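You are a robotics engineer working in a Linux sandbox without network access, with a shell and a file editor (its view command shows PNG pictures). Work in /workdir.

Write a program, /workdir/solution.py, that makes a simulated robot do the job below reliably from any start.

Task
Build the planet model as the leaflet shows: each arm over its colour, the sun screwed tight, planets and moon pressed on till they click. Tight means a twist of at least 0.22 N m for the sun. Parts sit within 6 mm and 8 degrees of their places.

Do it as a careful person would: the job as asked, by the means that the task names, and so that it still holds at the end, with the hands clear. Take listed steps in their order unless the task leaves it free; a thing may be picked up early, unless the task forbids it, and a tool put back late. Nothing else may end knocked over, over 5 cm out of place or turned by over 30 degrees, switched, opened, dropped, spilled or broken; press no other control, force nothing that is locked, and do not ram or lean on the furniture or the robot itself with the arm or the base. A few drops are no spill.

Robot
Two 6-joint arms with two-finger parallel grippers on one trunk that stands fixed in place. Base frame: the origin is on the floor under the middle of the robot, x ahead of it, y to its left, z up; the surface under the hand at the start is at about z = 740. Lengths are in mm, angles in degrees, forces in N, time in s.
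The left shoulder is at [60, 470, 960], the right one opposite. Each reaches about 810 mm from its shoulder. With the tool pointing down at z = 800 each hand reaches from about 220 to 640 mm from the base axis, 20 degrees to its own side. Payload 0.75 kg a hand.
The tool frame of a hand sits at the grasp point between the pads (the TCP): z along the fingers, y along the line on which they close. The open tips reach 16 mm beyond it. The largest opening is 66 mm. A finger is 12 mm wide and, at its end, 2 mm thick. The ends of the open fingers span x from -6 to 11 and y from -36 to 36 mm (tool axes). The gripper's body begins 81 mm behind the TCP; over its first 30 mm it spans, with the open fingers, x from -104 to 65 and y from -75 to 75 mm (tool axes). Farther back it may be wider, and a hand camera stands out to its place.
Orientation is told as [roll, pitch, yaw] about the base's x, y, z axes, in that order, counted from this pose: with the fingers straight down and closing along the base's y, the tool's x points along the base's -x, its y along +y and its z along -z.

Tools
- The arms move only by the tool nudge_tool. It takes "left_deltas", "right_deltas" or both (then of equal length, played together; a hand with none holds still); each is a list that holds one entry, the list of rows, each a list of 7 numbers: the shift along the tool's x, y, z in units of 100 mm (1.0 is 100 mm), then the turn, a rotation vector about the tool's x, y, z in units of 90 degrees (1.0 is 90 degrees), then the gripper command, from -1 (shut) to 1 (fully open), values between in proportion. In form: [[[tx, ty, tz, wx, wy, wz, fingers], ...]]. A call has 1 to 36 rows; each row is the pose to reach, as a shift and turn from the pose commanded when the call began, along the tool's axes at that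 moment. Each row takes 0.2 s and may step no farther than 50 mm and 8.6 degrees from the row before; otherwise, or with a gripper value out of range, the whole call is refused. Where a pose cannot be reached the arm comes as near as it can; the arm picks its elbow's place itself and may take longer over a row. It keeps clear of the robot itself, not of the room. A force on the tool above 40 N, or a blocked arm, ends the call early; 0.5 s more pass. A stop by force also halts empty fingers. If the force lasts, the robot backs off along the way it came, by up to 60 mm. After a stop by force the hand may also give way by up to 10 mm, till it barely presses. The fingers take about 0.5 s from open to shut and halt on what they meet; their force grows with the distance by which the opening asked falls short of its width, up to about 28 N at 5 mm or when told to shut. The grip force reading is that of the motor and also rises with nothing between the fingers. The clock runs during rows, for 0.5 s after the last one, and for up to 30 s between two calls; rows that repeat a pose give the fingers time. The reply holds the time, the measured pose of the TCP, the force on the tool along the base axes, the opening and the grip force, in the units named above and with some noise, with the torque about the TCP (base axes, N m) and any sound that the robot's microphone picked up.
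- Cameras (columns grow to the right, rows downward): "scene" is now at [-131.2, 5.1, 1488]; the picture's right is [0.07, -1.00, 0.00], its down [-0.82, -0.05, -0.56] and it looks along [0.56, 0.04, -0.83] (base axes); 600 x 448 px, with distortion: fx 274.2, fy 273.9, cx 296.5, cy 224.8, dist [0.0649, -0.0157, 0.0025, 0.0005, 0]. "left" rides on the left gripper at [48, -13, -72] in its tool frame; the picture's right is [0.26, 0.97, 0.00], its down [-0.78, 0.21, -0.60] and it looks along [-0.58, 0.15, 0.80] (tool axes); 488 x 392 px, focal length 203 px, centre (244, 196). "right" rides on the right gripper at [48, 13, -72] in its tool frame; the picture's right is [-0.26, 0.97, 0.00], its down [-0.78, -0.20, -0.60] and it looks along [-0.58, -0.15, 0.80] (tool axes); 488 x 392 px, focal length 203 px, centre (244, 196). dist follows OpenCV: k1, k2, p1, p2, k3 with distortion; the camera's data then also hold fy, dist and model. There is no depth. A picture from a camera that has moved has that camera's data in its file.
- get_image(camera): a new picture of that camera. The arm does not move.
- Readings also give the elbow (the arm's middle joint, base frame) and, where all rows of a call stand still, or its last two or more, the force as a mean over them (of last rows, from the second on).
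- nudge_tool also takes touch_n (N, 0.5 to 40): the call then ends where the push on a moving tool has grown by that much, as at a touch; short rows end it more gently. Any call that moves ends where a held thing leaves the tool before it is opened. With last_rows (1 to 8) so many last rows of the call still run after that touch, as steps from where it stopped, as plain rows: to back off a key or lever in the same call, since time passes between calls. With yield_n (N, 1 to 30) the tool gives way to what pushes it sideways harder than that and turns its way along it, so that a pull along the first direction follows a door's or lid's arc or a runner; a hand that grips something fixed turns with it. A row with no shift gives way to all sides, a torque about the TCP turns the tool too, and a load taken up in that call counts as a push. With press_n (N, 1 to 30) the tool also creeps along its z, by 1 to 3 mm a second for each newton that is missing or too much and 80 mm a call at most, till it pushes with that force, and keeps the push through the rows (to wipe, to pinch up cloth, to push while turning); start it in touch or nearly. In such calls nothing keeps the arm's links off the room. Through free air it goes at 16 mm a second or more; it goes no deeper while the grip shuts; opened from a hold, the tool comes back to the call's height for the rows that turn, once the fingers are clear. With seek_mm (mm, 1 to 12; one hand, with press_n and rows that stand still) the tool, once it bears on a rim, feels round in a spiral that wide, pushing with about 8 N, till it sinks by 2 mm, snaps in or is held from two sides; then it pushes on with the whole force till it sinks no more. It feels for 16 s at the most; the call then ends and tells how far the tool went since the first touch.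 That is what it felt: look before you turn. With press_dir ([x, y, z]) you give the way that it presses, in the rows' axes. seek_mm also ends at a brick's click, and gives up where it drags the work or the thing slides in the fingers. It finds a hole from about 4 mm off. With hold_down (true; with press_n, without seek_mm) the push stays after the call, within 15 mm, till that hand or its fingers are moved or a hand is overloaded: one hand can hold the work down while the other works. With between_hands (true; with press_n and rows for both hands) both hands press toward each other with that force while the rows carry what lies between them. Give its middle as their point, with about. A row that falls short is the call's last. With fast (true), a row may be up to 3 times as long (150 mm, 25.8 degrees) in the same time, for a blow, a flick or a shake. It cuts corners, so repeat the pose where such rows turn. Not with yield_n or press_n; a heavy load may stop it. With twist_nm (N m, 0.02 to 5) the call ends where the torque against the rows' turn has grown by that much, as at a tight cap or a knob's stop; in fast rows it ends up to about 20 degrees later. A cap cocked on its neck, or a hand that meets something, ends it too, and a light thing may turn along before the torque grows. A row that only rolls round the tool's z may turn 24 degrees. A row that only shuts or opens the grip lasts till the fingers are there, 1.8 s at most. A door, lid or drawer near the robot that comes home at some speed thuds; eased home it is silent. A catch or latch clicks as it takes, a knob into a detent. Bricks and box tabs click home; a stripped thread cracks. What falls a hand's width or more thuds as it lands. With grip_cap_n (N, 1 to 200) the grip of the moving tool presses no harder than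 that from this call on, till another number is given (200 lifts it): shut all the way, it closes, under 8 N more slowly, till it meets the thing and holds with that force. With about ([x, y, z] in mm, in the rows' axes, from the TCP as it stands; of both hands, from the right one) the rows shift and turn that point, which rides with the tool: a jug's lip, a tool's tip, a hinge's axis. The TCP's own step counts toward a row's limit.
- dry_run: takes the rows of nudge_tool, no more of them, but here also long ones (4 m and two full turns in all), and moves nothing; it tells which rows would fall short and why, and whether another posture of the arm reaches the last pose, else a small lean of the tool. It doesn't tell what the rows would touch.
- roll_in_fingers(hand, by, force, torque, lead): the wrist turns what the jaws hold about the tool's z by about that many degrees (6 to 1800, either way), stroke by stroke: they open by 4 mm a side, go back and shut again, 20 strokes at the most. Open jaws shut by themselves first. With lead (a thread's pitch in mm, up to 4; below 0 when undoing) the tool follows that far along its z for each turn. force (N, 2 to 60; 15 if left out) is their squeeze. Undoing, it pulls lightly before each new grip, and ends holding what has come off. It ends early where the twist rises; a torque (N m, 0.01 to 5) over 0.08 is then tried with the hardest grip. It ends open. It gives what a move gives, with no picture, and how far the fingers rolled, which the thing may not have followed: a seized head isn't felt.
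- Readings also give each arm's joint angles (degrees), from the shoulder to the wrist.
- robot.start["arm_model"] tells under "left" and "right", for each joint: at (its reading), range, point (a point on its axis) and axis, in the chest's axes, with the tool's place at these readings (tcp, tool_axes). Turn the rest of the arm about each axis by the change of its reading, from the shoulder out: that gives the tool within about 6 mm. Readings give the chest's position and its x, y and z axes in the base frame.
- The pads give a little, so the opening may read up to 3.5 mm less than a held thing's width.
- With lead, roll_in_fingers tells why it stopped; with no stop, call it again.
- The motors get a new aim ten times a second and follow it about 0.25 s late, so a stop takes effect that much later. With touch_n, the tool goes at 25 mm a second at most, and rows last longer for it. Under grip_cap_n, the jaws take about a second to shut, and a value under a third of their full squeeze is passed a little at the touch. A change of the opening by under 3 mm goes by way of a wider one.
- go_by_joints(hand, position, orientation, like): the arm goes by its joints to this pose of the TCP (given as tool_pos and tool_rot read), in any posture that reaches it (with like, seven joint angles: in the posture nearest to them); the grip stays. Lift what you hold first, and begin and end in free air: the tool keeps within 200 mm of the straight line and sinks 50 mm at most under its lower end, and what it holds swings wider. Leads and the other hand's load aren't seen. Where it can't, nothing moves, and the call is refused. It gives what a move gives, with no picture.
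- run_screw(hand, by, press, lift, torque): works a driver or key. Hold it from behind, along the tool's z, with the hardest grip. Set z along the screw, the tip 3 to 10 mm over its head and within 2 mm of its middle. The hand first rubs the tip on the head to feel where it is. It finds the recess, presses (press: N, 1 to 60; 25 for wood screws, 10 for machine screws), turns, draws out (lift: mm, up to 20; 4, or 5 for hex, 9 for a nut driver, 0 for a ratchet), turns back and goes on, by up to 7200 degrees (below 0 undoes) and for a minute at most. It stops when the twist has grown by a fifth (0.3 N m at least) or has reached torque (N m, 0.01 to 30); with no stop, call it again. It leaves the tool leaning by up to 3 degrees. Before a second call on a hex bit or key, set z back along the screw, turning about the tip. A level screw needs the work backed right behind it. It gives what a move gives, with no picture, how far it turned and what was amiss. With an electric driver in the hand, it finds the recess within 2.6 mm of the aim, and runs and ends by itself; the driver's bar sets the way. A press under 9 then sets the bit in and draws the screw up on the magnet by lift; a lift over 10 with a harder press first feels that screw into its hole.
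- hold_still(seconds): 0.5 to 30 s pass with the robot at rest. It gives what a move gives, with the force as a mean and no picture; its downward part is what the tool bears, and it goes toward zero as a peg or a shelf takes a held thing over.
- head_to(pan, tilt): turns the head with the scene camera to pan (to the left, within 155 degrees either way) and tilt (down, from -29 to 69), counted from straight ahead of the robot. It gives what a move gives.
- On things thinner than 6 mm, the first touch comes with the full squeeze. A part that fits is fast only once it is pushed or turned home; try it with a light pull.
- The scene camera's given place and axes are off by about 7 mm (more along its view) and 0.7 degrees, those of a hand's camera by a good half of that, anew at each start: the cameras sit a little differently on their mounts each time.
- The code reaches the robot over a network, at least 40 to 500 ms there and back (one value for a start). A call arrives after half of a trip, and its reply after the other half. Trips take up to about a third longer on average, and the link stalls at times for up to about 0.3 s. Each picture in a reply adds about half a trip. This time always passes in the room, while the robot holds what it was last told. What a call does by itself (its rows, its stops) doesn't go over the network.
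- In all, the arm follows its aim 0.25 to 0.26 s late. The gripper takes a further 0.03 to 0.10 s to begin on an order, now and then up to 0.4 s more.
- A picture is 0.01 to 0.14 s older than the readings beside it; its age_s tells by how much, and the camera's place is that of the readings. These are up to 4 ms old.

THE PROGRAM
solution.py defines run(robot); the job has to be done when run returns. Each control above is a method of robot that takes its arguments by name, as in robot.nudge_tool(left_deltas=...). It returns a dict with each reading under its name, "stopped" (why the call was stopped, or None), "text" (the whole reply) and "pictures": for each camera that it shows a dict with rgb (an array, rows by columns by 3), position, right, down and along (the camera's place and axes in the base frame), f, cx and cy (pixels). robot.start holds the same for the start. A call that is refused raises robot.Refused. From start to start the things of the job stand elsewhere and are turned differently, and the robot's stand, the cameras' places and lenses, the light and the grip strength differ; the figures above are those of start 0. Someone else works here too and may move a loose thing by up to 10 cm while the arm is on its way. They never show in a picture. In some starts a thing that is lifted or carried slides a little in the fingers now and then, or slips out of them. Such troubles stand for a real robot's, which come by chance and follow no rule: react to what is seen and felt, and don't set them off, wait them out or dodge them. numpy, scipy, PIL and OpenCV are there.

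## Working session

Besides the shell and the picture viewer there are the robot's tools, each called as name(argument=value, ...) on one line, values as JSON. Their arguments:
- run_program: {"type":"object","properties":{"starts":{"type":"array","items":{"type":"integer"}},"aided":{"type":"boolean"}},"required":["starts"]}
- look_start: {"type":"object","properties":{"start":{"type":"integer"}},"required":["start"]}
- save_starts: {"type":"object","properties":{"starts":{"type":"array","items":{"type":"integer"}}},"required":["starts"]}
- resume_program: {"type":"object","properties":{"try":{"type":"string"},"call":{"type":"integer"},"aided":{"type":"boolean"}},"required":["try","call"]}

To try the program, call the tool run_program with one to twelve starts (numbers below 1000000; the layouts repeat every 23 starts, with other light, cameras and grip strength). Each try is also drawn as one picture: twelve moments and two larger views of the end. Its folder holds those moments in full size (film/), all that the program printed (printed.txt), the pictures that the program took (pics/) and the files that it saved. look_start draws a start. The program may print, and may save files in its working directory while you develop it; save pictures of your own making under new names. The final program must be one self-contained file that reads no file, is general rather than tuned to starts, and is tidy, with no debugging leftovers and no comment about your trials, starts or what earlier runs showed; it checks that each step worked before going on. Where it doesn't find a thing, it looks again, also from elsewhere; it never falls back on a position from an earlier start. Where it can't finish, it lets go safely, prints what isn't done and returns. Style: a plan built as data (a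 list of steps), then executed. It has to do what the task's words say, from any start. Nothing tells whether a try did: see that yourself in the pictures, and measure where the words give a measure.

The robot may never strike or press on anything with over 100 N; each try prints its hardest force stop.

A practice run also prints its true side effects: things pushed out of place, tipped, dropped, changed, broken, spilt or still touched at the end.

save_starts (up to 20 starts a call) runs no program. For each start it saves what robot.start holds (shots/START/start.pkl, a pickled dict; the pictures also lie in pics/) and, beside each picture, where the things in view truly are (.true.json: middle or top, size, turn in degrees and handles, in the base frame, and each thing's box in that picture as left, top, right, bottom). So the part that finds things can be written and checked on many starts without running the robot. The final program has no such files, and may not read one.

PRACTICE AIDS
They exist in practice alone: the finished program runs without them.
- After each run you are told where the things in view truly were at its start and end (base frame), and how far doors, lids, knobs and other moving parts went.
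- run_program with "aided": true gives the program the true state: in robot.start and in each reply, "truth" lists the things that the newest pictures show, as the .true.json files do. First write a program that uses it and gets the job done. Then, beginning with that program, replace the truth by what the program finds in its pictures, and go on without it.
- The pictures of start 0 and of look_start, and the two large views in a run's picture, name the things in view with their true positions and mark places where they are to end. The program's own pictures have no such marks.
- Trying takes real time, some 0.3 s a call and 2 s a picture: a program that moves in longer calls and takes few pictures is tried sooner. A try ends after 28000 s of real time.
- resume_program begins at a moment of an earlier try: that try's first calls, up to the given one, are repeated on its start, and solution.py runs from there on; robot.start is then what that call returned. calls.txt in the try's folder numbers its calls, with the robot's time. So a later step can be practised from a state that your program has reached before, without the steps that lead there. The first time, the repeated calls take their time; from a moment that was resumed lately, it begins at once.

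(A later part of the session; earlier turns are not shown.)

```bash
cd /workdir; cat src/55_sight.py src/60_holds.py
```

```text
# ------------------------------------------------------------ seeing a part
# A paint is a few clusters of (redness, warmth, brightness): their middles, then their spreads.

PAINTS = {
    'wood': [(.121, .45, 4.8, .024, .05, .22), (.149, .52, 4.4, .023, .06, .35)],
    'yellow': [(-.048, .80, 4.9, .035, .12, .23), (-.114, 1.16, 4.4, .042, .15, .40)],
    'orange': [(.273, .60, 4.7, .034, .10, .23), (.270, .77, 4.5, .033, .08, .30),
               (.317, .94, 4.0, .052, .15, .31)],
    'red': [(.827, .53, 3.9, .132, .12, .34), (.729, .27, 4.5, .150, .06, .24)],
    'blue': [(-.065, -.03, 4.5, .177, .19, .46), (-.198, -.32, 4.4, .080, .06, .31)],
    'green': [(-.387, .44, 4.7, .070, .06, .25), (-.333, .57, 4.2, .160, .09, .31)],
    'grey': [(.096, .26, 4.2, .026, .07, .30), (.058, .12, 4.7, .018, .04, .26)],
    'white': [(.060, .19, 5.1, .017, .04, .24), (.079, .32, 4.5, .026, .06, .25)],
    'cream': [(.041, .35, 5.1, .015, .04, .25)],
    'brass': [(.020, .85, 4.5, .053, .11, .40), (.012, 1.46, 3.6, .055, .20, .23)],
    'gold': [(-.126, 1.46, 4.5, .098, .37, .42), (-.405, 2.32, 4.2, .100, .24, .25)],
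    'night': [(.063, -.18, 4.2, .028, .08, .21)],
}
TRAITS = np.array([[1, 0, 1 / 3], [-1.35, 1, 1 / 3], [.35, -1, 1 / 3]], 'f4')
CLUSTERS = np.vstack(list(PAINTS.values()))
CLUSTER_PAINT = np.array([name for name, clusters in PAINTS.items() for _ in clusters])
LOOK_ALIKE = ({'grey', 'white', 'cream'}, {'yellow', 'brass', 'gold'})


def likeness(rgb, paint):
    """From -1 for what is surely not this paint to 1 for what surely is."""
    traits = np.log(rgb + 6) @ TRAITS
    middles, weights = CLUSTERS[:, :3], 1 / (2.6 * CLUSTERS[:, 3:] ** 2)
    density = (np.concatenate([traits, -traits * traits], -1) @ np.c_[2 * weights * middles, weights].T.astype('f4')
               - ((weights * middles ** 2).sum(1) + np.log(CLUSTERS[:, 3:]).sum(1)).astype('f4'))
    kin = next((group for group in LOOK_ALIKE if paint in group), {paint})
    handicap = np.array([99 if name in kin else 2 * (name != 'wood') for name in CLUSTER_PAINT], 'f4')
    other = np.maximum((density - handicap).max(-1), -1)
    return np.tanh((density[..., CLUSTER_PAINT == paint].max(-1) - other) / 3)


def silhouettes(view, solids, pose):
    """For each solid in front of the camera: the corners of its outline, in space and in the picture."""
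    eye, shapes = pose.inverse()(view.pose.p), []
    for solid in solids:
        if np.isscalar(solid):
            near = min(solid / norm(eye), .9)
            solid = rim(solid * np.sqrt(1 - near ** 2), solid * near, 40) @ aligning(EZ, unit(eye)).T
        local = view.pose.inverse()(pose(solid))
        if local[:, 2].min() > 12:
            uv = local[:, :2] / local[:, 2:] * view.focal + view.centre
            order = cv2.convexHull(uv.astype('f4'), returnPoints=False)[:, 0]
            shapes.append((solid[order], uv[order], local[order, 2]))
    return shapes


def outline(view, part, pose):
    """Visible points of a part's outline: their places on it, outward normals, and which rim its bore."""
    shapes = silhouettes(view, part.solids, pose)
    bored = part.hole is not None and pose.inverse()(view.pose.p)[2] > part.hole[0, 2] + 20
    bores = silhouettes(view, [part.hole], pose) if bored else []
    rows = [np.zeros((0, 6))]
    for k, (corners, uv, depth) in enumerate(shapes + bores):
        sides = np.roll(uv, -1, 0) - uv
        lengths = norm(sides, axis=1)
        ends = np.cumsum(lengths)
        at = np.linspace(0, ends[-1], int(np.clip(ends[-1] / 2.5, 8, 70)), endpoint=False)
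        i = np.minimum(np.searchsorted(ends, at, 'right'), len(uv) - 1)
        j, share = (i + 1) % len(uv), 1 - (ends[i] - at) / np.maximum(lengths[i], 1e-6)
        spots = uv[i] + sides[i] * share[:, None]
        share = share * depth[i] / (share * depth[i] + (1 - share) * depth[j])
        points = corners[i] + (corners[j] - corners[i]) * share[:, None]
        keep, bore = view.shows(pose(points)), k >= len(shapes)
        for other in shapes[:k] + shapes[k + 1:] if not bore else []:
            normals = unit(np.roll(other[1], -1, 0) - other[1])[:, ::-1] * [1, -1]
            keep &= ((spots[:, None] - other[1]) * normals).sum(2).max(1) > 1.5
        normals = unit(sides[i])[:, ::-1] * ([-1, 1] if bore else [1, -1])
        rows.append(np.c_[points, normals, np.full(len(at), bore)][keep])
    rows = np.vstack(rows)
    return rows[:, :3], rows[:, 3:5], rows[:, 5] > 0


def own_colours(view, part, pose):
    """A likeness learnt from what the picture shows on the part and round about it."""
    mask = np.zeros(view.free.shape, 'u1')
    for solids, value in ((part.solids, 1), ([part.hole] * (part.kind == 'ring'), 0)):
        for _, uv, _ in silhouettes(view, solids, pose):
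            cv2.fillConvexPoly(mask, (uv * 8).astype('i4'), value, shift=3)
    inside, outside = (cv2.distanceTransform(area, cv2.DIST_L2, 3) for area in (mask, 1 - mask))
    samples = [np.log(view.raw[area & (view.free > 0)] * view.gain + 8)
               for area in ((inside > 2.5) & (inside < 12), (outside > 4) & (outside < 14))]
    if min(map(len, samples)) < 20:
        return None
    trees = [KDTree(colours[::1 + len(colours) // 400] @ TRAITS * [3, 2, 1]) for colours in samples]

    def judge(rgb):
        own, other = (tree.query(np.log(rgb + 8) @ TRAITS * [3, 2, 1], 12)[0].mean(-1) for tree in trees)
        return np.tanh(np.log((other + .03) / (own + .03)))
    return judge


def trace_part(view, part, pose, reach, judge):
    """Looks for the part's edge within reach (mm) of its outline: points, normals, offsets, success."""
    points, normals, bore = outline(view, part, pose)
    if not len(points):
        return points, normals, np.zeros(0), bore
    width = np.clip(round(reach * view.focal[0] / norm(pose.p - view.pose.p)), 2, 14)
    steps, row = np.arange(-width - 3, width + 3.01, .5), np.arange(len(points))[:, None]
    lines = view.project(pose(points))[:, None] + normals[:, None] * steps[:, None]
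    strip = sum(view.colours(lines + normals[:, None, ::-1] * [k, -k]) for k in (-.8, 0, .8)) / 3
    level = judge(strip) if judge else likeness(strip, part.paint)
    level = np.where(bore[:, None], 3 * np.log(strip.sum(2) + 20), level)
    level[sample(view.free, lines, cv2.INTER_NEAREST) == 0] = np.nan
    step = sum(level[:, 6 - k:-6 - k] - level[:, 6 + k:len(steps) - 6 + k] for k in (2, 4, 6)) / 3
    step = np.nan_to_num(step) * (1 - .3 * (steps[6:-6] / width) ** 2)
    window = step.argmax(1)[:, None] + np.arange(3, 10)
    sharp = (norm(strip[row, window + 1] - strip[row, window - 1], axis=2) + 1e-3) ** 4
    return points, normals, (sharp * steps[window]).sum(1) / sharp.sum(1), step.max(1) > .6


OUTLINE_BIAS = .4       # pixels by which a whole outline may seem wider or narrower than it is


def refit(part, pose, views, spread, reaches=(7, 4, 2, 1.2), judge=None, axes=np.eye(3)):
    """Fits a part's pose to its outline; spread tells how far it may shift along the axes, and turn.

    Returns the pose and the share of its visible outline that agrees with the pictures.
    """
    scale, start = np.r_[spread[:3], rad(spread[3:])], pose
    x, agreement = np.zeros(6), 0

    def placed(x):
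        return Pose(start.p + axes @ (x * scale)[:3], turn((x * scale)[3:]) @ start.R)

    for reach in reaches:
        slopes, gaps, count = [], [], 12
        for view in views:
            points, normals, offsets, good = trace_part(view, part, pose, reach, judge)
            here = view.project(pose(points[good]))
            slopes.append(np.transpose([((view.project(placed(x + d / 100)(points[good])) - here)
                                         * normals[good]).sum(1) * 100 for d in np.eye(6)]))
            gaps.append(offsets[good])
            count += len(points)
        if sum(map(len, gaps)) < 8:
            return start, 0
        gaps, change = np.concatenate(gaps), np.zeros(7)
        slopes = np.c_[np.vstack(slopes), np.full(len(gaps), OUTLINE_BIAS)]
        for size in np.geomspace(2 * reach, .5 + reach / 6, 6):
            weighted = slopes.T / (1 + ((gaps - slopes @ change) / size) ** 2) ** 2 * 40 / (40 + len(gaps))
            change = np.linalg.solve(weighted @ slopes + np.eye(7), weighted @ gaps - np.r_[x, 0])
        x = x + change[:6]
        pose, agreement = placed(x), (abs(gaps - slopes @ change) < 1.1).sum() / count
    return pose, agreement


def fit_held(part, held, view, doubt):
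    """Fits a part in the fingers, in the tool's frame: where it was, or where it has slid to.

    It may be turned by about doubt degrees.  One picture tells little of how far away it is.
    """
    view, fall = view.riding(view.tool), aligning(EZ, unit(view.tool.R[2] * [-1, 0, -1]))
    fits, ray = [], aligning(EZ, unit(held.p - view.pose.p))
    for pose in (held, refit(part, held, [view], [2, .5, 5, doubt, 10, doubt], (8, 6, 4, 2), None, fall)[0]):
        for _ in range(2):
            pose, merit = refit(part, pose, [view], [1.5, .8, .25, doubt, 1 + doubt, doubt], (3, 2, 1.2),
                                own_colours(view, part, pose), ray)
        fits.append((pose, merit))
    pose, merit = fits[int(fits[1][1] > fits[0][1] + .08)]
    if part.banded and merit > .3:
        axis = band_axis(part, pose.p, [view])
        if abs(axis @ pose.R[:, 2]) < np.cos(rad(2.5)):
            pose = Pose(pose.p, aligning(pose.R[:, 2], axis * np.sign(axis @ pose.R[:, 2])) @ pose.R)
    return pose, merit


def pin_edges(view, top):
    """Points on the outline of a pin's rod, stud and flange, and the outline's direction there."""
    across = unit(np.cross(top - view.pose.p, EZ))
    rows = [(side * radius, 0, z, 0, 0, 1) for side in (-1, 1)
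            for radius, heights in ((2.9, np.arange(-45, -13, 1.5)), (2, np.arange(-5, -1, .7))) for z in heights]
    rows += [(x, y, -STUD - 1.2 * (y < 0), -y, x, 0) for x, y, _ in rim(4.6, 0, 30) if y < 0 or abs(x) > 2.3]
    rows = np.reshape(rows, (-1, 2, 3)) @ [across, np.cross(EZ, across), EZ]
    return top + rows[:, 0], rows[:, 1]


def find_pin(views, top, reach):
    """Where the top of a bright metal pin is, and how well its edges stand out from what is near."""
    def strength(shifts):
        total = 0
        for view in views:
            points, along = pin_edges(view, top)
            across = .6 * unit(view.project(points + along / 10) - view.project(points))[:, ::-1] * [1, -1]
            uv = view.project(points + shifts[:, None])
            step = norm(np.log(view.colours(uv + across) + 20) - np.log(view.colours(uv - across) + 20), axis=2)
            total += np.tanh(step / .25) @ view.shows(points) / len(points)
        return total / len(views)

    coarse = table_grid(-reach, reach + .1, -reach, reach + .1, .5, 0).reshape(-1, 3)
    about = strength(coarse)
    fine = coarse[about.argmax()] + np.mgrid[-1:1.1:.2, -1:1.1:.2, -1:1.1:.25].reshape(3, -1).T
    close = strength(fine) - .02 * fine[:, 2] ** 2
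    return top + fine[close.argmax()], close.max() - np.median(about)


WORK_AREA = (220, 880, -660, 660)


def best_views(views, part, pose, count=4):
    """The views that show the most of a part, from nearest."""
    points = pose(np.vstack([part.spots, rim(part.radius, 0, 8)]))
    merits = np.array([view.shows(points).mean() ** 2 / norm(pose.p - view.pose.p) for view in views])
    return [views[i] for i in np.argsort(-merits)[:count] if merits[i] > .45 * merits.max() > 0]


def overhead(views, grid, measure):
    """The mean of measure(view, pixels) over a level grid, the nearer views counting more."""
    total, weights = np.zeros(grid.shape[:2], 'f4'), np.full(grid.shape[:2], .03, 'f4')
    for view in views:
        coarse = grid[::8, ::8]
        rows, columns = np.nonzero(view.shows(coarse) & (norm(coarse - view.pose.p, axis=2) < 460))
        if len(rows):
            patch = np.s_[8 * rows.min():8 * rows.max() + 8, 8 * columns.min():8 * columns.max() + 8]
            distance = norm(grid[patch] - view.pose.p, axis=2)
            weight = view.shows(grid[patch]) * (view.pose.p[2] - grid[0, 0, 2]) * 200 ** 2 / distance ** 3
            total[patch] += weight * measure(view, view.project(grid[patch]))
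            weights[patch] += weight
    return total / weights


def best_matches(evidence, grid, stencils, count):
    """The best places and yaws for some stencils, given as (yaw, picture) and centred on the origin."""
    scores = np.array([cv2.filter2D(evidence, -1, stencil, borderType=cv2.BORDER_REPLICATE)
                       for _, stencil in stencils])
    score, found = scores.max(0), []
    for _ in range(count):
        at = np.unravel_index(score.argmax(), score.shape)
        found.append(Pose(grid[at], rot_z(stencils[scores[(..., *at)].argmax()][0])))
        score[norm(grid - grid[at], axis=2) < 14] = -9
    return found


def footprint(part, yaw):
    """A stencil of 2 mm cells: plus on the part as seen from above, minus on a band about it."""
    shapes = [rim(part.radius, 0)] if part.foot else [solid @ rot_z(yaw).T for solid in part.solids]
    half = int(max(norm(shape[:, :2], axis=1).max() for shape in shapes) / 2) + 12
    inside = np.zeros((2 * half + 1,) * 2, 'u1')
    for shape in shapes:
        cv2.fillConvexPoly(inside, cv2.convexHull(np.round(shape[:, :2] / 2 + half).astype('i4')), 1)
    away = 2 * cv2.distanceTransform(1 - inside, cv2.DIST_L2, 5)
    band = (away > 2 + part.radius / 4) & (away < 7 + part.radius / 2)
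    if part.kind == 'ring':
        cv2.circle(inside, (half, half), 8, 0, -1)
    return (inside / inside.sum() - band / band.sum()).astype('f4')


def guesses(part, views, area, ground, taken):
    """Likely poses of a part in an area of the table, away from the balls that are taken."""
    height = {'arm': 7, 'collar': 11, 'ring': 17}.get(part.kind, part.foot)
    grid = table_grid(*area, 2, TABLE + height)
    grid[ground(grid) > TABLE + RING_STAND + 2] += EZ * FACE
    evidence = overhead(views, grid, lambda view, uv: likeness(view.colours(uv), part.paint) + 1)
    for x, y, _, radius in taken:
        at = np.round((np.array([x, y]) - grid[0, 0, :2]) / 2).astype(int)
        cv2.circle(evidence, at.tolist(), int(radius / 2 + 2), 0, -1)
    yaws = rad(np.arange(0, 360, 4)) if part.kind == 'arm' else [0]
    found = best_matches(evidence, grid, [(yaw, footprint(part, yaw)) for yaw in yaws], 5)
    return [pose - EZ * {'arm': 4, 'collar': 8, 'ring': 2}.get(part.kind, 0) for pose in found]


def band_axis(part, centre, views):
    """The axis of a banded ball, up to its sign: the direction that is square to all the bands."""
    disc, bands = table_grid(-.8, .81, -.8, .81, .04, 0), []
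    depth = np.sqrt(np.maximum(1 - (disc ** 2).sum(2), 0))
    for view in views:
        points = centre + part.radius * (disc + EZ * depth[..., None]) @ aligning(EZ, unit(view.pose.p - centre)).T
        red, green, _ = np.log(view.colours(view.project(points)) + 6).transpose(2, 0, 1)
        paling, steps = np.gradient(cv2.GaussianBlur(green - red, (0, 0), .7)), np.gradient(points, axis=(0, 1))
        along = steps[1] * paling[0][..., None] - steps[0] * paling[1][..., None]
        bands.append(along[cv2.erode((view.shows(points) & (depth > .55)).astype('u1'), np.ones((3, 3))) > 0])
    bands, weights = np.vstack(bands), 1
    for _ in range(6):
        axis = np.linalg.eigh(bands.T * weights @ bands)[1][:, 0]
        weights = 1 / (1 + (unit(bands) @ axis / .2) ** 2)
    return axis


def painted(view, part, pose):
    """How much of a ball's paint shows where its socket and ledge would stick out, in pixels."""
    mask = np.zeros(view.free.shape, 'u1')
    for solids, value in ((part.solids[1:], 1), (part.solids[:1], 0)):
        for _, uv, _ in silhouettes(view, solids, pose):
            cv2.fillConvexPoly(mask, (uv * 8).astype('i4'), value, shift=3)
    return likeness(view.raw[(mask & view.free) > 0] * view.gain, part.paint).sum()


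def ball_turns(part, centre, views):
    """Likely rotations of a ball, by its bands or by where its socket shows: (rotation, doubt, bonus)."""
    def gain(R):
        return sum(painted(view, part, Pose(centre, R)) for view in views)

    if part.banded:
        axis = band_axis(part, centre, views)
        groups = [([aligning(EZ, EZ if way[2] > .99 else way)], 0, .04 * (way[2] < -.2)) for way in (axis, -axis)]
    else:
        loose = [rot_y(tilt) for tilt in np.arange(Pose(R=part.rests[0]).tilt + .3, np.pi, .3)]
        groups = [([rot_z(yaw) @ R for yaw in rad(np.arange(0, 360, step)) for R in tilts], doubt, cost)
                  for tilts, step, doubt, cost in ((part.rests, 10, 1.5, 0), (loose, 20, 8, .05))]
    upright = gain(np.eye(3))
    for rotations, doubt, cost in groups:
        R = max(rotations, key=gain)
        yield R, doubt, .03 * np.tanh((gain(R) - upright) / 20 - 1) * (R[2, 2] < 1) - cost


def other_poses(part, pose, views, ground):
    """Other ways in which a part that was fitted at a pose may rest: (pose, doubt of its tilt, bonus)."""
    middle = EZ * (0 if part.foot else part.hole[0, 2] / 2)

    def resting(R, centre=pose(middle)):
        height = np.median(ground(centre + rim(part.radius / 2, 0, 8))) - part.bottom(Pose(-R @ middle, R))
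        ray = sum(unit(view.pose.p - centre) for view in views)
        return Pose(centre + ray * np.clip((height - centre[2]) / ray[2], -20, 20) - R @ middle, R)

    upright = resting(rot_z(pose.yaw))
    if not part.banded and (pose.tilt > .05 or abs(upright.p[2] - pose.p[2]) > 3):
        yield upright, 0, 0
    if part.foot:
        for R, doubt, bonus in ball_turns(part, pose.p, views):
            yield resting(R), doubt, bonus
            if part.radius < 9 and doubt < 2:
                yield resting(rot_z(np.pi) @ R, pose.p - SOCKET * R[:, 2]), doubt, bonus
    else:
        yield pose, 8, -.08
        for yaw, R in product([pose.yaw] if part.kind == 'arm' else rad(np.arange(0, 360, 45)), part.rests):
            yield resting(rot_z(yaw) @ R), 2, -.05


def examine(part, guess, views, ground, rise=5.):
    """Fits a part that rests on the ground, about rise off a guess; returns its pose and how well it fits."""
    def judged(pose, merit):
        floors, bottom = ground(pose.p + rim(part.radius / 2, 0, 8)), part.bottom(pose)
        slack = 2 + (part.kind == 'ring') * RING_STAND * (pose.tilt > .1)
        return pose, merit - np.clip(.03 * (max(floors.min() - bottom, bottom - floors.max()) - slack), 0, .3)

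    views, shift = best_views(views, part, guess), [10, 10, rise]
    if not views:
        return guess, 0
    yawing = 8 * (part.kind == 'arm' or guess.tilt > .3)
    first = pose, merit = judged(*refit(part, guess, views, shift + [0, 0, yawing], (9, 6, 4, 2, 1.2)))
    if merit > .1:
        merit *= not part.banded
        for other, doubt, bonus in other_poses(part, first[0], views, ground):
            turning = [doubt, doubt, 15 if doubt or part.kind == 'arm' else 0]
            other, fit = judged(*refit(part, other, views, shift + turning, (6, 4, 2, 1.2)))
            if fit + bonus > merit:
                pose, merit = other, fit + bonus
            if merit > .85:
                break
    if part.kind != 'arm':
        pose = Pose(pose.p, aligning(guess.R[:, 2], pose.R[:, 2]) @ guess.R)
    return pose, merit


def find_boards(views):
    """The poses of the two parts boards, by their rims and their paler wood."""
    def ridges(view, uv):
        light = np.log(view.colours(uv).sum(2) + 20)
        return np.minimum(abs(cv2.GaussianBlur(light, (0, 0), .7) - cv2.GaussianBlur(light, (0, 0), 2.5)), .06)

    grid, poses = table_grid(*WORK_AREA, 2, TABLE + BOARD), []
    evidence, cells = overhead(views, grid, ridges), table_grid(-160, 161, -160, 161, 2, 0)
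    for (size, _), side in zip(BOARDS, (1, -1)):
        stencils = []
        for yaw in rad(np.arange(-10, 10.1)):
            out = (abs(cells @ rot_z(yaw))[..., :2] - size).max(2)
            edge, beside = abs(out + 2) < 5, (abs(out + 2) > 8) & (abs(out + 2) < 16)
            stencils.append((yaw, (edge / edge.sum() - beside / beside.sum()).astype('f4')))
        poses += best_matches(evidence * (side * grid[..., 1] > 0), grid, stencils, 1)
    return [pose - EZ * BOARD for pose in poses]


def board_ground(poses):
    ground = Floor()
    for pose, ((x, y), _) in zip(poses, BOARDS):
        for grown, height in ((1, BOARD_RIM), (-7, BOARD)):
            ground.lay(pose(box((-x - grown, x + grown), (-y - grown, y + grown), (height,))))
    ground.lay(poses[1](rim(16, RING_STAND)))
    return ground


# ------------------------------------------------------ ways to hold a part

SPINS = [Pose(R=rot_z(a)) for a in rad(np.arange(0, 360, 15))]


@dataclass
class Hold:
    """The tool's pose in a part's frame, the width that it grips and its opening on the way in."""
    tool: Pose
    width: float
    opening: float
    cost: float = 0

    def spun(self, spin):
        return replace(self, tool=spin @ self.tool)


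def hold_at(point, azimuth, lean, overlap, width, play, cost, middle=PAD_MIDDLE):
    R = leaning(azimuth, lean)
    return Hold(Pose(point - R @ [middle, 0, TIP - overlap], R), width, min(width + play, FULL_OPENING), cost)


def clears_socket(part, hold):
    x, y, z = hold.tool.inverse()(part.balls[1, :3])
    return depth_outside(np.array([x, abs(y) - part.radius, z]), FINGER[0]) > part.balls[1, 3] + 1


def holds(part, for_fitting, tight):
    """Groups of holds; those of a group differ only by a spin that leaves the part's shape as it is.

    Tight holds are shallower and open less, for parts in narrow places.
    """
    groups, play = [], 9 if tight else 14
    steepest = 76 if for_fitting or not part.foot else max(deg(part.pose.tilt) + 45, 76)
    for lean in rad(np.arange(-45 * part.lying, steepest, 3.75 if tight else 7.5)):
        cost, overlap = (lean / .7) ** 2, max((5 - 5 * np.sin(lean)) / np.cos(lean), 1.5)
        if part.kind == 'arm':
            azimuths = (30, 150, -30, -150) + (90, -90) * (tight and not for_fitting)
            groups += [[hold_at(EZ * (8 + 3 * tight), azimuth, lean, overlap, HUB_FLATS, play, cost)]
                       for azimuth in rad(azimuths)]
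            continue
        if part.kind == 'collar':
            hold = hold_at(EZ * (9 + 3 * tight), 0, lean, overlap + 1, 22, play, cost)
        elif part.kind == 'ring':
            hold = hold_at(EZ * 2, 0, lean, 1.2 - 5 * abs(np.sin(lean)) if tight else 5, 58, play, cost * (1 + 9 * tight))
        elif part.kind == 'sun':
            if for_fitting and lean > 0:
                continue
            hold = hold_at(np.zeros(3), 0, lean, 9, 50, play + 2, cost, 0 if for_fitting else PAD_MIDDLE)
        else:
            overlap = min(8, part.radius - 2) * (.5 if tight else .75 if part.lying else 1)
            width = 2 * max(part.radius, *(solid[:, 0].max() for solid in part.solids[1:]))
            hold = hold_at(np.zeros(3), 0, lean, overlap, width, play, (2 * lean - .6) ** 2 * for_fitting,
                           PAD_MIDDLE + 2.5 * (tight and lean > .7))
        groups.append([hold.spun(spin) for spin in SPINS])
        if tight and part.lying and part.foot and lean < rad(76):
            level = [other.spun(Pose(R=part.pose.R.T)) for other in groups[-1]]
            groups.append([other for other in level if clears_socket(part, other)])
    return groups


def effort(arm, room, tool, opening, rises=(0, 12, 30, 60)):
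    """How awkward it is to come down to a tool pose; infinite where the arm cannot."""
    qs = [arm.reach(tool)]
    if qs[0] is None:
        return np.inf
    floor, things = room.hand_gaps(tool, opening)
    for rise in rises[1:]:
        if min(floor, things - 1) < .5 or arm.reach(tool + EZ * rise) is None:
            return np.inf
        things = min(things, room.hand_gaps(tool + EZ * rise, opening)[1])
    low = min(floor, (tool(BODY_POINTS)[:, 2] - room.floor(tool(BODY_POINTS))).min() / 4)
    q = qs[0]
    return (np.inf if min(low, things - 1) < .5 else
            6 / things + .7 / low + (q[3] / 1.1) ** 2 + (.38 / q[4]) ** 3 + (q[5] / 2.4) ** 4
            + max(arm.stretch(tool) - WRIST_REACH, 0) / 2 + 4 * max(deg(q[1]) - 67.5, 0) ** 2)


def cheapest(options):
    return min(options, key=lambda option: option[0], default=(np.inf, None))


def best_target(arm, room, part, hold, targets):
    """The best of some (cost, pose) for a held part; a round one may be spun about the vertical.

    A part that is to stay lying is best stood up next if its foot points away from the arm.
    """
    poses = [(cost + 4 * unit((pose.p - arm.base.p) * [1, 1, 0]) @ spin.R @ pose.R[:, 2], Pose(pose.p, spin.R @ pose.R))
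             for cost, pose in targets for spin in (SPINS[:1] if part.kind == 'arm' else SPINS)]
    return cheapest((cost + effort(arm, room, pose @ hold.tool, hold.width + 8), pose) for cost, pose in poses)


def plan_transfer(arms, room, part, targets, for_fitting, tight):
    """The best (cost, arm, hold, target) to take a part from where it is to one of some (cost, pose)."""
    plans = []
    for arm in arms:
        for group in holds(part, for_fitting, tight):
            cost, hold = cheapest((effort(arm, room, part.pose @ hold.tool, hold.opening), hold) for hold in group)
            if cost < np.inf:
                more, target = best_target(arm, room, part, hold, targets(arm))
                plans.append((cost + more + hold.cost, arm, hold, target))
    return cheapest(plans)
```

```bash
cd /workdir; cat src/70_shop.py src/90_plan.py dev/t_drop.py dev/log.py dev/rec.py dev/tr.py
```

```text
# ----------------------------------------------------------- the work place

PARKED = {'left': rad([10, -25, 115, 0, 85, 0]), 'right': rad([-10, -25, 115, 0, 85, 0])}
SURVEY = ((660, 70), (660, 260), (660, 450), (480, 480), (480, 280), (300, 480), (300, 280), (320, 60))
DECK = (box((0, 183), (-800, 800), (838,)), box((0, 168), (350, 800), (1000,)), box((0, 168), (-800, -350), (1000,)))
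GOOD_FIT = .45


class Workshop:
    """What is known of the table, and the moves and looks that keep it so."""

    def __init__(self, robot):
        self.robot = robot
        self.arms = [Arm(robot, side) for side in SHOULDER]
        self.parts = make_parts()
        self.dial = None
        self.ground = Floor()
        self.clutter = self.ground.height + 125
        self.pegs = np.zeros((0, 4))
        self.views, self.sightings, self.dial_places = [], [], []
        self.working = None
        self.missed = set()

    # ---- moving

    def room(self, without=None):
        floor = self.ground.under(self.clutter)
        floor.lay(self.dial(rim(102, 0, 40)))
        for block in DECK:
            floor.lay(block)
        balls = [self.pegs] + [part.placed_balls() for part in self.parts.values()
                               if part.pose and part is not without]
        if without is not self.dial:
            balls.append(self.dial.carry(beads(EZ * 10, EZ * (STUD_TOP - 5), 5.8)))
        return Room(floor, np.vstack(balls + [[[0, 0, 0, 1]]]))

    def travel(self, arm, goal, hold=2):
        """Takes a hand, with what it holds, over everything to a joint vector."""
        if self.working not in (None, arm):
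            self.park()
        self.working = arm
        balls = arm.load.placed_balls(arm.held) if arm.load else None
        for stop in [PARKED[arm.side]] * arm.lost + [goal]:
            legs = self.room(arm.load).route(arm, arm.q, stop, max(arm.opening, arm.width), balls)
            arm.follow(legs, hold=hold, step=30 if arm.load else 44)
            if arm.lost:
                arm.resume()
        astray = abs(arm.q - goal)[:4].max()
        arm.lost = bool(astray > rad(12) or astray > rad(2.5) and norm(arm.tool.p - arm.forward(goal).p) > 18)
        if arm.lost:
            raise Trouble(f'the {arm.side} hand did not get where it was sent')

    def park(self):
        if self.working:
            self.travel(self.working, PARKED[self.working.side], hold=0)
            self.working = None

    # ---- looking

    def vantages(self, arm, at, distances, leans, swings=(0,), rolls=(0,)):
        """Free joint vectors from which the hand's camera looks at a point."""
        room, toward = self.room(), bearing(at - arm.base.p)
        turns = [leaning(toward + swing, lean) @ rot_z(roll)
                 for lean in rad(leans) for swing in rad(swings) for roll in rad(rolls)]
        qs = [arm.reach(Pose(at - R @ [20, 0, distance], R), True) for distance in distances for R in turns]
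        return [q for q in qs if q is not None and room.clearance(arm, q, FULL_OPENING) > 25]

    def look(self, arm, q):
        if not arm.load:
            arm.opening = FULL_OPENING
        self.travel(arm, q)
        return self.review(arm.view())

    def review(self, view):
        """Notes the loose parts in whose place a view shows bare wood."""
        for part in self.parts.values():
            if part.pose and not part.fitted and part is not view.arm.load:
                spots = part.pose(part.spots)
                points = spots[view.shows(spots) & (norm(spots - view.pose.p, axis=1) < 330)]
                colours = view.colours(view.project(points)[None])[0] if len(points) else np.zeros((0, 3))
                bare = (likeness(colours, 'wood') > .2) & (likeness(colours, part.paint) < -.8)
                if bare.sum() > .4 * len(spots) and bare.mean() > .7:
                    log('missed', part.name, truth_gap(self, part))
                    self.missed.add(part)
        return view

    def find_dial(self):
        """Finds the dial with the head's camera, and the big things about it."""
        for pan, tilt in ((0, 48), (15, 56), (-15, 56), (0, 64)):
            self.robot.head_to(pan=pan, tilt=tilt)
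            scene = View(self.robot.get_image(camera='scene')['pictures']['scene'])
            dial, match = spot_dial(scene, [500, 0], 260, rad(np.arange(0, 360, 8)))
            if match > .55:
                self.dial, _ = fit_dial(scene, dial, True)
                return scene
        raise Trouble('the star dial is not to be seen')

    def sight_dial(self, arm, count, distances):
        """Looks at the dial from very different postures, as sightings for the calibration."""
        options = self.vantages(arm, self.dial.p, distances, (0, 12, 25, 40, 55), (-50, -25, 0, 25, 50),
                                range(-150, 151, 50))
        chosen = [min(options, key=lambda q: norm((q - arm.q) * JOINT_SCALE))]
        while len(chosen) < count:
            chosen.append(max(options, key=lambda q: min(norm((q - c) * [1, 1, 1, .6, 1, .5]) for c in chosen)))
        for q in sorted(chosen, key=lambda q: q[5]):
            view = self.look(arm, q)
            self.views.append(view)
            dial, _ = spot_dial(view, self.dial.p, 130, self.dial.yaw + rad(np.arange(-12, 13, 4)))
            dial, count = fit_dial(view, dial, False)
            if count > 100:
                self.sightings.append((view, view.pose.inverse() @ dial, len(self.dial_places) - 1))

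    def recalibrate(self):
        """Calibrates on all sightings; those of the dial's last place are dropped if they disagree."""
        places, gaps = calibrate(self.arms, self.sightings, self.dial_places)
        log('calibrated', len(gaps), np.sort(gaps)[-4:], places[-1].p, deg(places[-1].yaw))
        if (gaps > 3).sum() > 2:
            self.sightings = [sighting for sighting in self.sightings if sighting[2] < len(places) - 1]
            self.dial_places = calibrate(self.arms, self.sightings, self.dial_places[:-1])[0]
            raise Trouble('the dial has moved while it was looked at')
        self.dial_places, self.dial = places, places[-1]
        for view in self.views:
            view.locate()

    def sweep(self, arm):
        """Looks over the arm's half of the table."""
        for x, y in SURVEY:
            at = np.array([x, y if arm.side == 'left' else -y, TABLE + 10])
            options = (q for lean in range(0, 61, 12) for q in self.vantages(arm, at, (160, 220, 280), (lean,)))
            q = next(options, None)
            if q is not None:
                self.views.append(self.look(arm, q))

    def look_alikes(self, part):
        """Balls over what might pass for a part: all the dial till it stands at its site, then one arrow."""
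        if self.ground(self.dial.p) < TABLE + FACE - 5:
            return [[*self.dial.p, 98]]
        paint = 'yellow' if part.paint in LOOK_ALIKE[1] else 'grey' if part.paint in LOOK_ALIKE[0] else part.paint
        arrow = self.dial @ Pose(R=rot_z(ARROWS.index(paint) * np.pi / 3))
        return arrow.carry([[0, 0, 0, 20], [45, 0, 0, 8], [60, 0, 0, 3]])

    def identify(self, wanted, views, area=WORK_AREA):
        """Finds these parts in some views; where two would share a place, the better fit has it."""
        for part in wanted:
            part.pose = None
        for batch in ([p for p in wanted if p.kind == 'arm'], [p for p in wanted if p.kind != 'arm']):
            known = [p.placed_balls()[p.balls[:, 2] < 8] for p in self.parts.values() if p.pose]
            fits = [(*examine(part, guess, views, self.ground), part) for part in batch
                    for guess in guesses(part, views, area, self.ground, np.vstack([self.look_alikes(part)] + known))]
            for pose, merit, part in sorted(fits, key=lambda fit: -fit[1]):
                if merit > .35 and not part.pose and all(
                        norm(pose.p - other.pose.p) > .8 * (part.radius + other.radius)
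                        for other in self.parts.values() if other.pose):
                    part.pose = pose
                    log('found', part.name, pose.p, deg([pose.yaw, pose.tilt]), round(merit, 2), truth_gap(self, part))

    def survey(self):
        for arm in self.arms:
            arm.follow([PARKED[arm.side]])
        scene = self.find_dial()
        self.clutter = np.maximum(self.clutter, clutter_heights(scene, self.ground, self.dial))
        self.views, self.sightings, self.dial_places, seen = [], [], [self.dial], self.dial
        for arm in self.arms:
            self.sight_dial(arm, 9, (160, 220, 280))
            self.sweep(arm)
        self.recalibrate()
        scene.pose = self.dial @ seen.inverse() @ scene.pose
        boards = find_boards(self.views)
        self.ground = board_ground(boards)
        self.pegs = np.vstack([pose.carry(pegs) for pose, (_, pegs) in zip(boards, BOARDS)])
        self.identify(list(self.parts.values()), self.views)
        self.missed.clear()
        self.clutter = clutter_heights(scene, self.ground, self.dial)
        for part in self.parts.values():
            self.trim_clutter(part)

    def trim_clutter(self, part):
        """What the head's camera took for clutter close to a part is the part itself."""
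        if part.pose:
            grid = self.ground.grid[..., :2]
            away = np.min([norm(grid - ball[:2], axis=2) - ball[3] for ball in part.placed_balls()[::3]], 0)
            self.clutter = np.minimum(self.clutter, TABLE + np.maximum(away - 28, 0) ** 1.3)

    def search(self, part):
        """Looks for a part that is not where it was: round that place first, then everywhere."""
        last = part.pose.p if part.pose else None
        if last is not None:
            arm, views = min(self.arms, key=lambda arm: norm(arm.base.p - last)), []
            for spot in [np.zeros(3), *rim(85, 0, 5)]:
                at = np.array([*(last + spot)[:2], TABLE + 10])
                options = (q for lean in range(0, 61, 12) for q in self.vantages(arm, at, (160, 220, 280), (lean,)))
                views += [self.look(arm, q) for q in islice(options, 1)]
            self.identify([part], views, (last[0] - 220, last[0] + 220, last[1] - 220, last[1] + 220))
        if not part.pose:
            self.views = []
            for arm in self.arms:
                self.sweep(arm)
            self.identify([part], self.views)
        self.missed.discard(part)
        if not part.pose:
            raise Trouble(f'the {part.name} is not to be found')
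        self.trim_clutter(part)

    def find_missed(self):
        for part in [part for part in self.parts.values() if part in self.missed]:
            self.search(part)

    def side_view(self, arm, part, tool):
        """A view of a part from above and beside the tool pose that is to grip it."""
        room, options = self.room(), []
        points = part.pose(np.vstack([part.spots, rim(part.radius + 8, 0, 8)]))
        for shift in np.vstack([rim(55, 65, 8), rim(35, 85, 8), [[0, 0, 60]]]):
            q, preview = arm.reach(tool + shift, True), copy(arm.last_view)
            if q is not None and room.clearance(arm, q, FULL_OPENING) > 12:
                preview.pose = (tool + shift) @ arm.mount
                rays = unit(np.array([preview.pose.p, (tool @ arm.mount).p + EZ * 25]) - part.pose.p)
                options.append((-preview.shows(points).mean() ** 2 * (.1 + norm(rays[0] - rays[1])), q))
        return [self.look(arm, cheapest(options)[1])] if options else []


# ------------------------------------------------------------------ the plan

PLANETS = [('green planet', 'green'), ('grey planet', 'grey'), ('white moon', 'blue', 1), ('blue planet', 'blue'),
           ('yellow planet', 'yellow'), ('orange planet', 'orange'), ('red planet', 'red')]
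# A step that finds its part already fitted checks it by sight.
PLAN = [
    ('find the dial and the parts', Builder.survey, ()),
    ("clear the dial's way", Builder.clear_the_way, ()),
    ('slide the dial within reach', Builder.slide_dial, ()),
    *((f'put on the {colour} arm', Builder.thread_on, (colour + ' arm', level, colour))
      for level, colour in enumerate(('yellow', 'orange', 'red', 'blue', 'green', 'grey'))),
    ('put on the brass collar', Builder.thread_on, ('brass collar', 6)),
    ('screw the sun tight', Builder.screw_on, ('sun',)),
    *((f'press on the {planet[0]}', Builder.press_on, planet) for planet in PLANETS),
    ('lay the ring on the yellow planet', Builder.lay_on, ('planet ring', 'yellow planet')),
    *((f'see that the {planet[0]} is still on', Builder.press_on, planet)
      for planet in PLANETS if planet[0] != 'yellow planet'),
    ('see that the ring is still on', Builder.lay_on, ('planet ring', 'yellow planet')),
    ('take the hands clear', Builder.park, ()),
]
ATTEMPTS = 4


def carry_out(builder, words, action, arguments):
    """Tries a step until it has worked; tells whether it has."""
    for _ in range(ATTEMPTS):
        try:
            action(builder, *arguments)
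            return True
        except (Trouble, builder.robot.Refused) as trouble:
            print(f'While trying to {words}: {trouble}.')
            log('TROUBLE', trouble, 'call', builder.robot.n)
        for _ in range(ATTEMPTS):
            try:
                builder.recover()
                break
            except (Trouble, builder.robot.Refused) as trouble:
                print(f'While recovering: {trouble}.')
                log('TROUBLE', trouble, 'call', builder.robot.n)
    return False


def run(robot, builder=None, first=0):
    builder = builder or Builder(robot)
    for k, step in list(enumerate(PLAN))[first:]:
        if not carry_out(builder, *step):
            print('Not done: ' + '; '.join(words for words, _, _ in PLAN[k:-1]) + '.')
            carry_out(builder, *PLAN[-1])
            return
        checkpoint(builder, f'step {k}')
    print('Not sure: ' + '; '.join(builder.doubts) + '.' if builder.doubts else 'The planet model is built.')

def now(b, part):
    t = TRUTH.get(part.name); return (t['centre'], t['tilt']) if t else None
def drop(b, part, rng):
    spots = {arm: [(c + rng.uniform(0, 1.5), p) for c, p in b.free_spots(part, arm) if p.tilt < .1] for arm in b.arms}
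    picked = b.pick(part, spots.get, False, 99)
    if not picked: raise Trouble('cannot pick for the drop')
    arm, spot = picked
    for _ in range(200):
        h, lo, hi = {'arm': (70, 10, 45), 'collar': (15, 50, 80), 'ring': (25, 0, 15)}.get(part.kind, (6, 35, 100))
        axis = spot.R[:, 0] * rng.choice([-1, 1]) if part.kind == 'arm' else rot_z(rng.uniform(0, 7))[:, 0]
        R = turn(axis * rad(rng.uniform(lo, hi))) @ (rot_z(rng.uniform(0, 7)) if part.kind != 'arm' else np.eye(3)) @ spot.R
        pose = Pose([*spot.p[:2], TABLE + h - part.bottom(Pose(R=R))], R)
        if effort(arm, b.room(part), pose @ arm.held.inverse(), 66) < 9: break
    else: pose = spot + EZ * h
    b.travel(arm, arm.inverse(pose @ arm.held.inverse() + EZ * 40)); arm.glide(pose @ arm.held.inverse(), hold=2)
    arm.grip(66); arm.send([], hold=8); arm.glide(arm.tool + EZ * 100, hold=2); arm.view()
    log('DROPPED', part.name, round(deg(pose.tilt)), now(b, part))
    b.recover()
def virtual(b, name):
    part = b.parts[name]; home = Pose(b.dial.p + [40, -60, 127])
    arm, target = b.fetch(part, home)
    b.hover(arm, b.dial.inverse() @ target, 30)
    log('READY', name, now(b, part))
    b.put_down(arm); arm.view(); log('STOOD', name, now(b, part))
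def run(robot):
    b = Builder(robot); rng = np.random.default_rng(int(np.asarray(robot.start['pictures']['left']['rgb']).sum()))
    for k in range(3): carry_out(b, *PLAN[k]); checkpoint(b, f'step {k}')
    small = list(rng.permutation(['green planet', 'grey planet', 'white moon', 'blue planet', 'red planet']))[:2]
    arms = [str(c) for c in rng.permutation(ARROWS)[:2]]
    jobs = [(c + ' arm', Builder.thread_on, (c + ' arm', k, c)) for k, c in enumerate(arms)] + [('brass collar', Builder.thread_on, ('brass collar', 2))]
    more = [(str(n), virtual, (str(n),)) for n in ['orange planet', small[0], 'planet ring', rng.choice(['sun', 'yellow planet']), small[1]]]
    globals()['ATTEMPTS'] = 2
    for name, action, args in more + jobs:
        log('JOB', name); carry_out(b, 'drop', drop, (b.parts[name], rng)); checkpoint(b, 'dropped ' + name)
        log('RESULT', name, carry_out(b, name, action, args))


import pickle, time
np.set_printoptions(precision=1, suppress=True, linewidth=250)
TRUTH = {}; T0 = [time.time()]; LOGF = [None]
def log(*a): print(f'{time.time() - T0[0]:4.0f}', *[np.round(x, 2) if isinstance(x, float) else x for x in a], file=LOGF[0], flush=True)
def heard(arm):
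    import re
    t = ' '.join(l for l in arm.heard.split('\n') if re.search('sound|click|thud|crack|heard|left the|microphone', l)); arm.heard = ''; return t[:200]
def keep(*a): pass
def truth_gap(shop, part, pose=None):
    pose = pose or part.pose; t = TRUTH.get(part.name); d = TRUTH.get('star dial')
    if not t or not d: return ''
    tp = true_pose(part, t); td = Pose([*d['centre'][:2], 760.5], rot_z(rad(d['yaw'])))
    e = (pose.p - shop.dial.p) - (tp.p - td.p)
    return f'[err {e} tilt {t["tilt"]}]'
def truth_now(shop, arm, part):
    if not TRUTH: return ''
    TRUTH.pop(part.name, 0); arm.robot.get_image(camera=arm.side); t = TRUTH.get(part.name); d = TRUTH.get('star dial')
    if not t or not d: return f'[dial {d and d["centre"]} {d and d["yaw"]}]'
    td = Pose([*d['centre'][:2], 760.5], rot_z(rad(d['yaw']))); r = td.inverse() @ true_pose(part, t)
    return f'[true {r.p} yaw {deg(r.yaw):.0f} tilt {t["tilt"]} dial {d["centre"]} {d["yaw"]} {d["tilt"]}]'
def truth_held(shop, arm, held):
    t = TRUTH.get(arm.load.name)
    return truth_gap(shop, arm.load, arm.tool @ held) + f' mine {deg((arm.tool @ held).tilt):.0f}' if t else ''
def truth_pin(shop, carrier, x, top):
    t = TRUTH.get(carrier.name); d = TRUTH.get('star dial')
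    return f'[yaw {deg(wrap(rad(t["yaw"]) - bearing(top - shop.dial.p))):.1f}]' if t and d else ''
def flat(o, seen):
    if isinstance(o, (Pose, Part, Floor, View, Linkage)):
        if id(o) not in seen:
            seen[id(o)] = 0
            d = {k: flat(v, seen) for k, v in vars(o).items() if k not in ('robot', 'reply', 'free', 'grid', 'rests')}
            return ('OBJ', type(o).__name__, id(o), d)
        return ('REF', id(o))
    if isinstance(o, set): return ('SET', [flat(x, seen) for x in o])
    if isinstance(o, (list, tuple)): return type(o)(flat(x, seen) for x in o)
    if isinstance(o, dict): return {k: flat(v, seen) for k, v in o.items()}
    return o
def unflat(o, seen):
    if isinstance(o, tuple) and len(o) and isinstance(o[0], str) and o[0] == 'SET': return {unflat(x, seen) for x in o[1]}
    if isinstance(o, tuple) and len(o) and isinstance(o[0], str) and o[0] == 'REF': return seen[o[1]]
    if isinstance(o, tuple) and len(o) and isinstance(o[0], str) and o[0] == 'OBJ':
        c = globals()[o[1]]; x = seen[o[2]] = Floor() if c is Floor else c.__new__(c)
        vars(x).update({k: unflat(v, seen) for k, v in o[3].items()}); return x
    if isinstance(o, (list, tuple)): return type(o)(unflat(x, seen) for x in o)
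    if isinstance(o, dict): return {k: unflat(v, seen) for k, v in o.items()}
    return o
def checkpoint(b, name):
    if LOGF[0]:
        log('CHECKPOINT', name, 'call', b.robot.n)
        pickle.dump(flat({k: [] if k in ('views', 'sightings') else v for k, v in vars(b).items() if k != 'robot'}, {}), open(f'ck_{b.robot.n}.pkl', 'wb'))
def restore(robot, path):
    b = Builder.__new__(Builder); vars(b).update(unflat(pickle.load(open(path, 'rb')), {})); b.robot = robot
    for arm in b.arms: arm.robot = robot; arm.reply = robot.start if robot else None
    for k, v in dict(missed=set(), doubts=[], screwed=0, pressed=set()).items(): vars(b).setdefault(k, v)
    for arm in b.arms: vars(arm).setdefault('load', None)
    h = b.ground.height; m = ((h > 741) & (h < 758)).astype('u1')
    if not np.any(abs(h - 750.5) < .1): h[(m > 0) & (cv2.erode(m, np.ones((7, 7))) == 0)] = 750.5
    if len(b.dial_places) > 1: b.ground.lay(b.dial(rim(100, 0, 40)))
    fresh = make_parts()
    for n, p in b.parts.items(): vars(p).update({k: v for k, v in vars(fresh[n]).items() if k not in ('pose', 'fitted')})
    return b
_examine, EXAMS = examine, [None]
def examine(part, guess, views, ground, rise=5.):
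    pose, merit = _examine(part, guess, views, ground, rise); t = TRUTH.get(part.name)
    if LOGF[0] and t and EXAMS[0] and norm((guess.p - t['centre'])[:2]) < (100 if part.kind == 'arm' else 25):
        pickle.dump(dict(name=part.name, guess=(guess.p, guess.R), rise=rise, T=t, D=TRUTH.get('star dial'), r=(pose.p, pose.R, merit), n=EXAMS[0].n,
                         views=[(v.n, v.pose.p, v.pose.R) for v in best_views(views, part, guess)]), open('exams.pkl', 'ab'))
    return pose, merit
_view = Arm.view
def view(arm):
    v = _view(arm); v.n = arm.robot.n; EXAMS[0] = arm.robot; return v
Arm.view = view


def _pack(r):
    r = dict(r)
    if r.get('pictures'):
        r['pictures'] = {k: dict(v, rgb=cv2.imencode('.png', np.asarray(v['rgb']))[1].tobytes()) for k, v in r['pictures'].items()}
    return r
class Recorder:
    def __init__(s, robot):
        s.robot = robot; s.start = robot.start; s.Refused = robot.Refused; s.k = 0; s.f = open('rec00.pkl', 'wb'); s.n = 0; s.last = robot.start
        pickle.dump(('start', {}, _pack(robot.start)), s.f); s.t = {}
    def __getattr__(s, name):
        def call(**kw):
            t = time.time()
            try: r = getattr(s.robot, name)(**kw)
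            except s.Refused as e:
                pickle.dump((name, kw, str(e)), s.f); raise
            TRUTH.update({t['name']: t for t in r.get('truth') or []}); s.n += 1; s.last = r; s.t[name] = s.t.get(name, 0) + time.time() - t
            pickle.dump((name, kw, _pack(r)), s.f); s.f.flush()
            if s.f.tell() > 30e6: s.k += 1; s.f = open(f'rec{s.k:02}.pkl', 'wb')
            return r
        return call
_run = run
def run(robot):
    r = Recorder(robot); t = T0[0] = time.time(); LOGF[0] = open('log.txt', 'w')
    try: _run(r)
    except Exception as e:
        import traceback; traceback.print_exc(file=LOGF[0]); print('EXC', repr(e))
    finally: log('real', round(time.time() - t), {k: round(v) for k, v in r.t.items()}, 'calls', r.n)

def true_pose(part, t):
    c = np.array(t['centre'], float); yaw = rad(t['yaw']); lo, hi = t['foot_top_z']
    if part.kind == 'arm':
        d = rot_z(yaw)[:, 0]; return Pose([*(c - (t['size'][0] / 2 - 11) * d)[:2], lo], rot_z(yaw))
    if part.kind in ('collar', 'ring'): return Pose([*c[:2], lo], rot_z(yaw))
    return Pose(c + EZ * (part.foot - t['size'][2] / 2) * np.cos(rad(t['tilt'])), rot_z(yaw))
```

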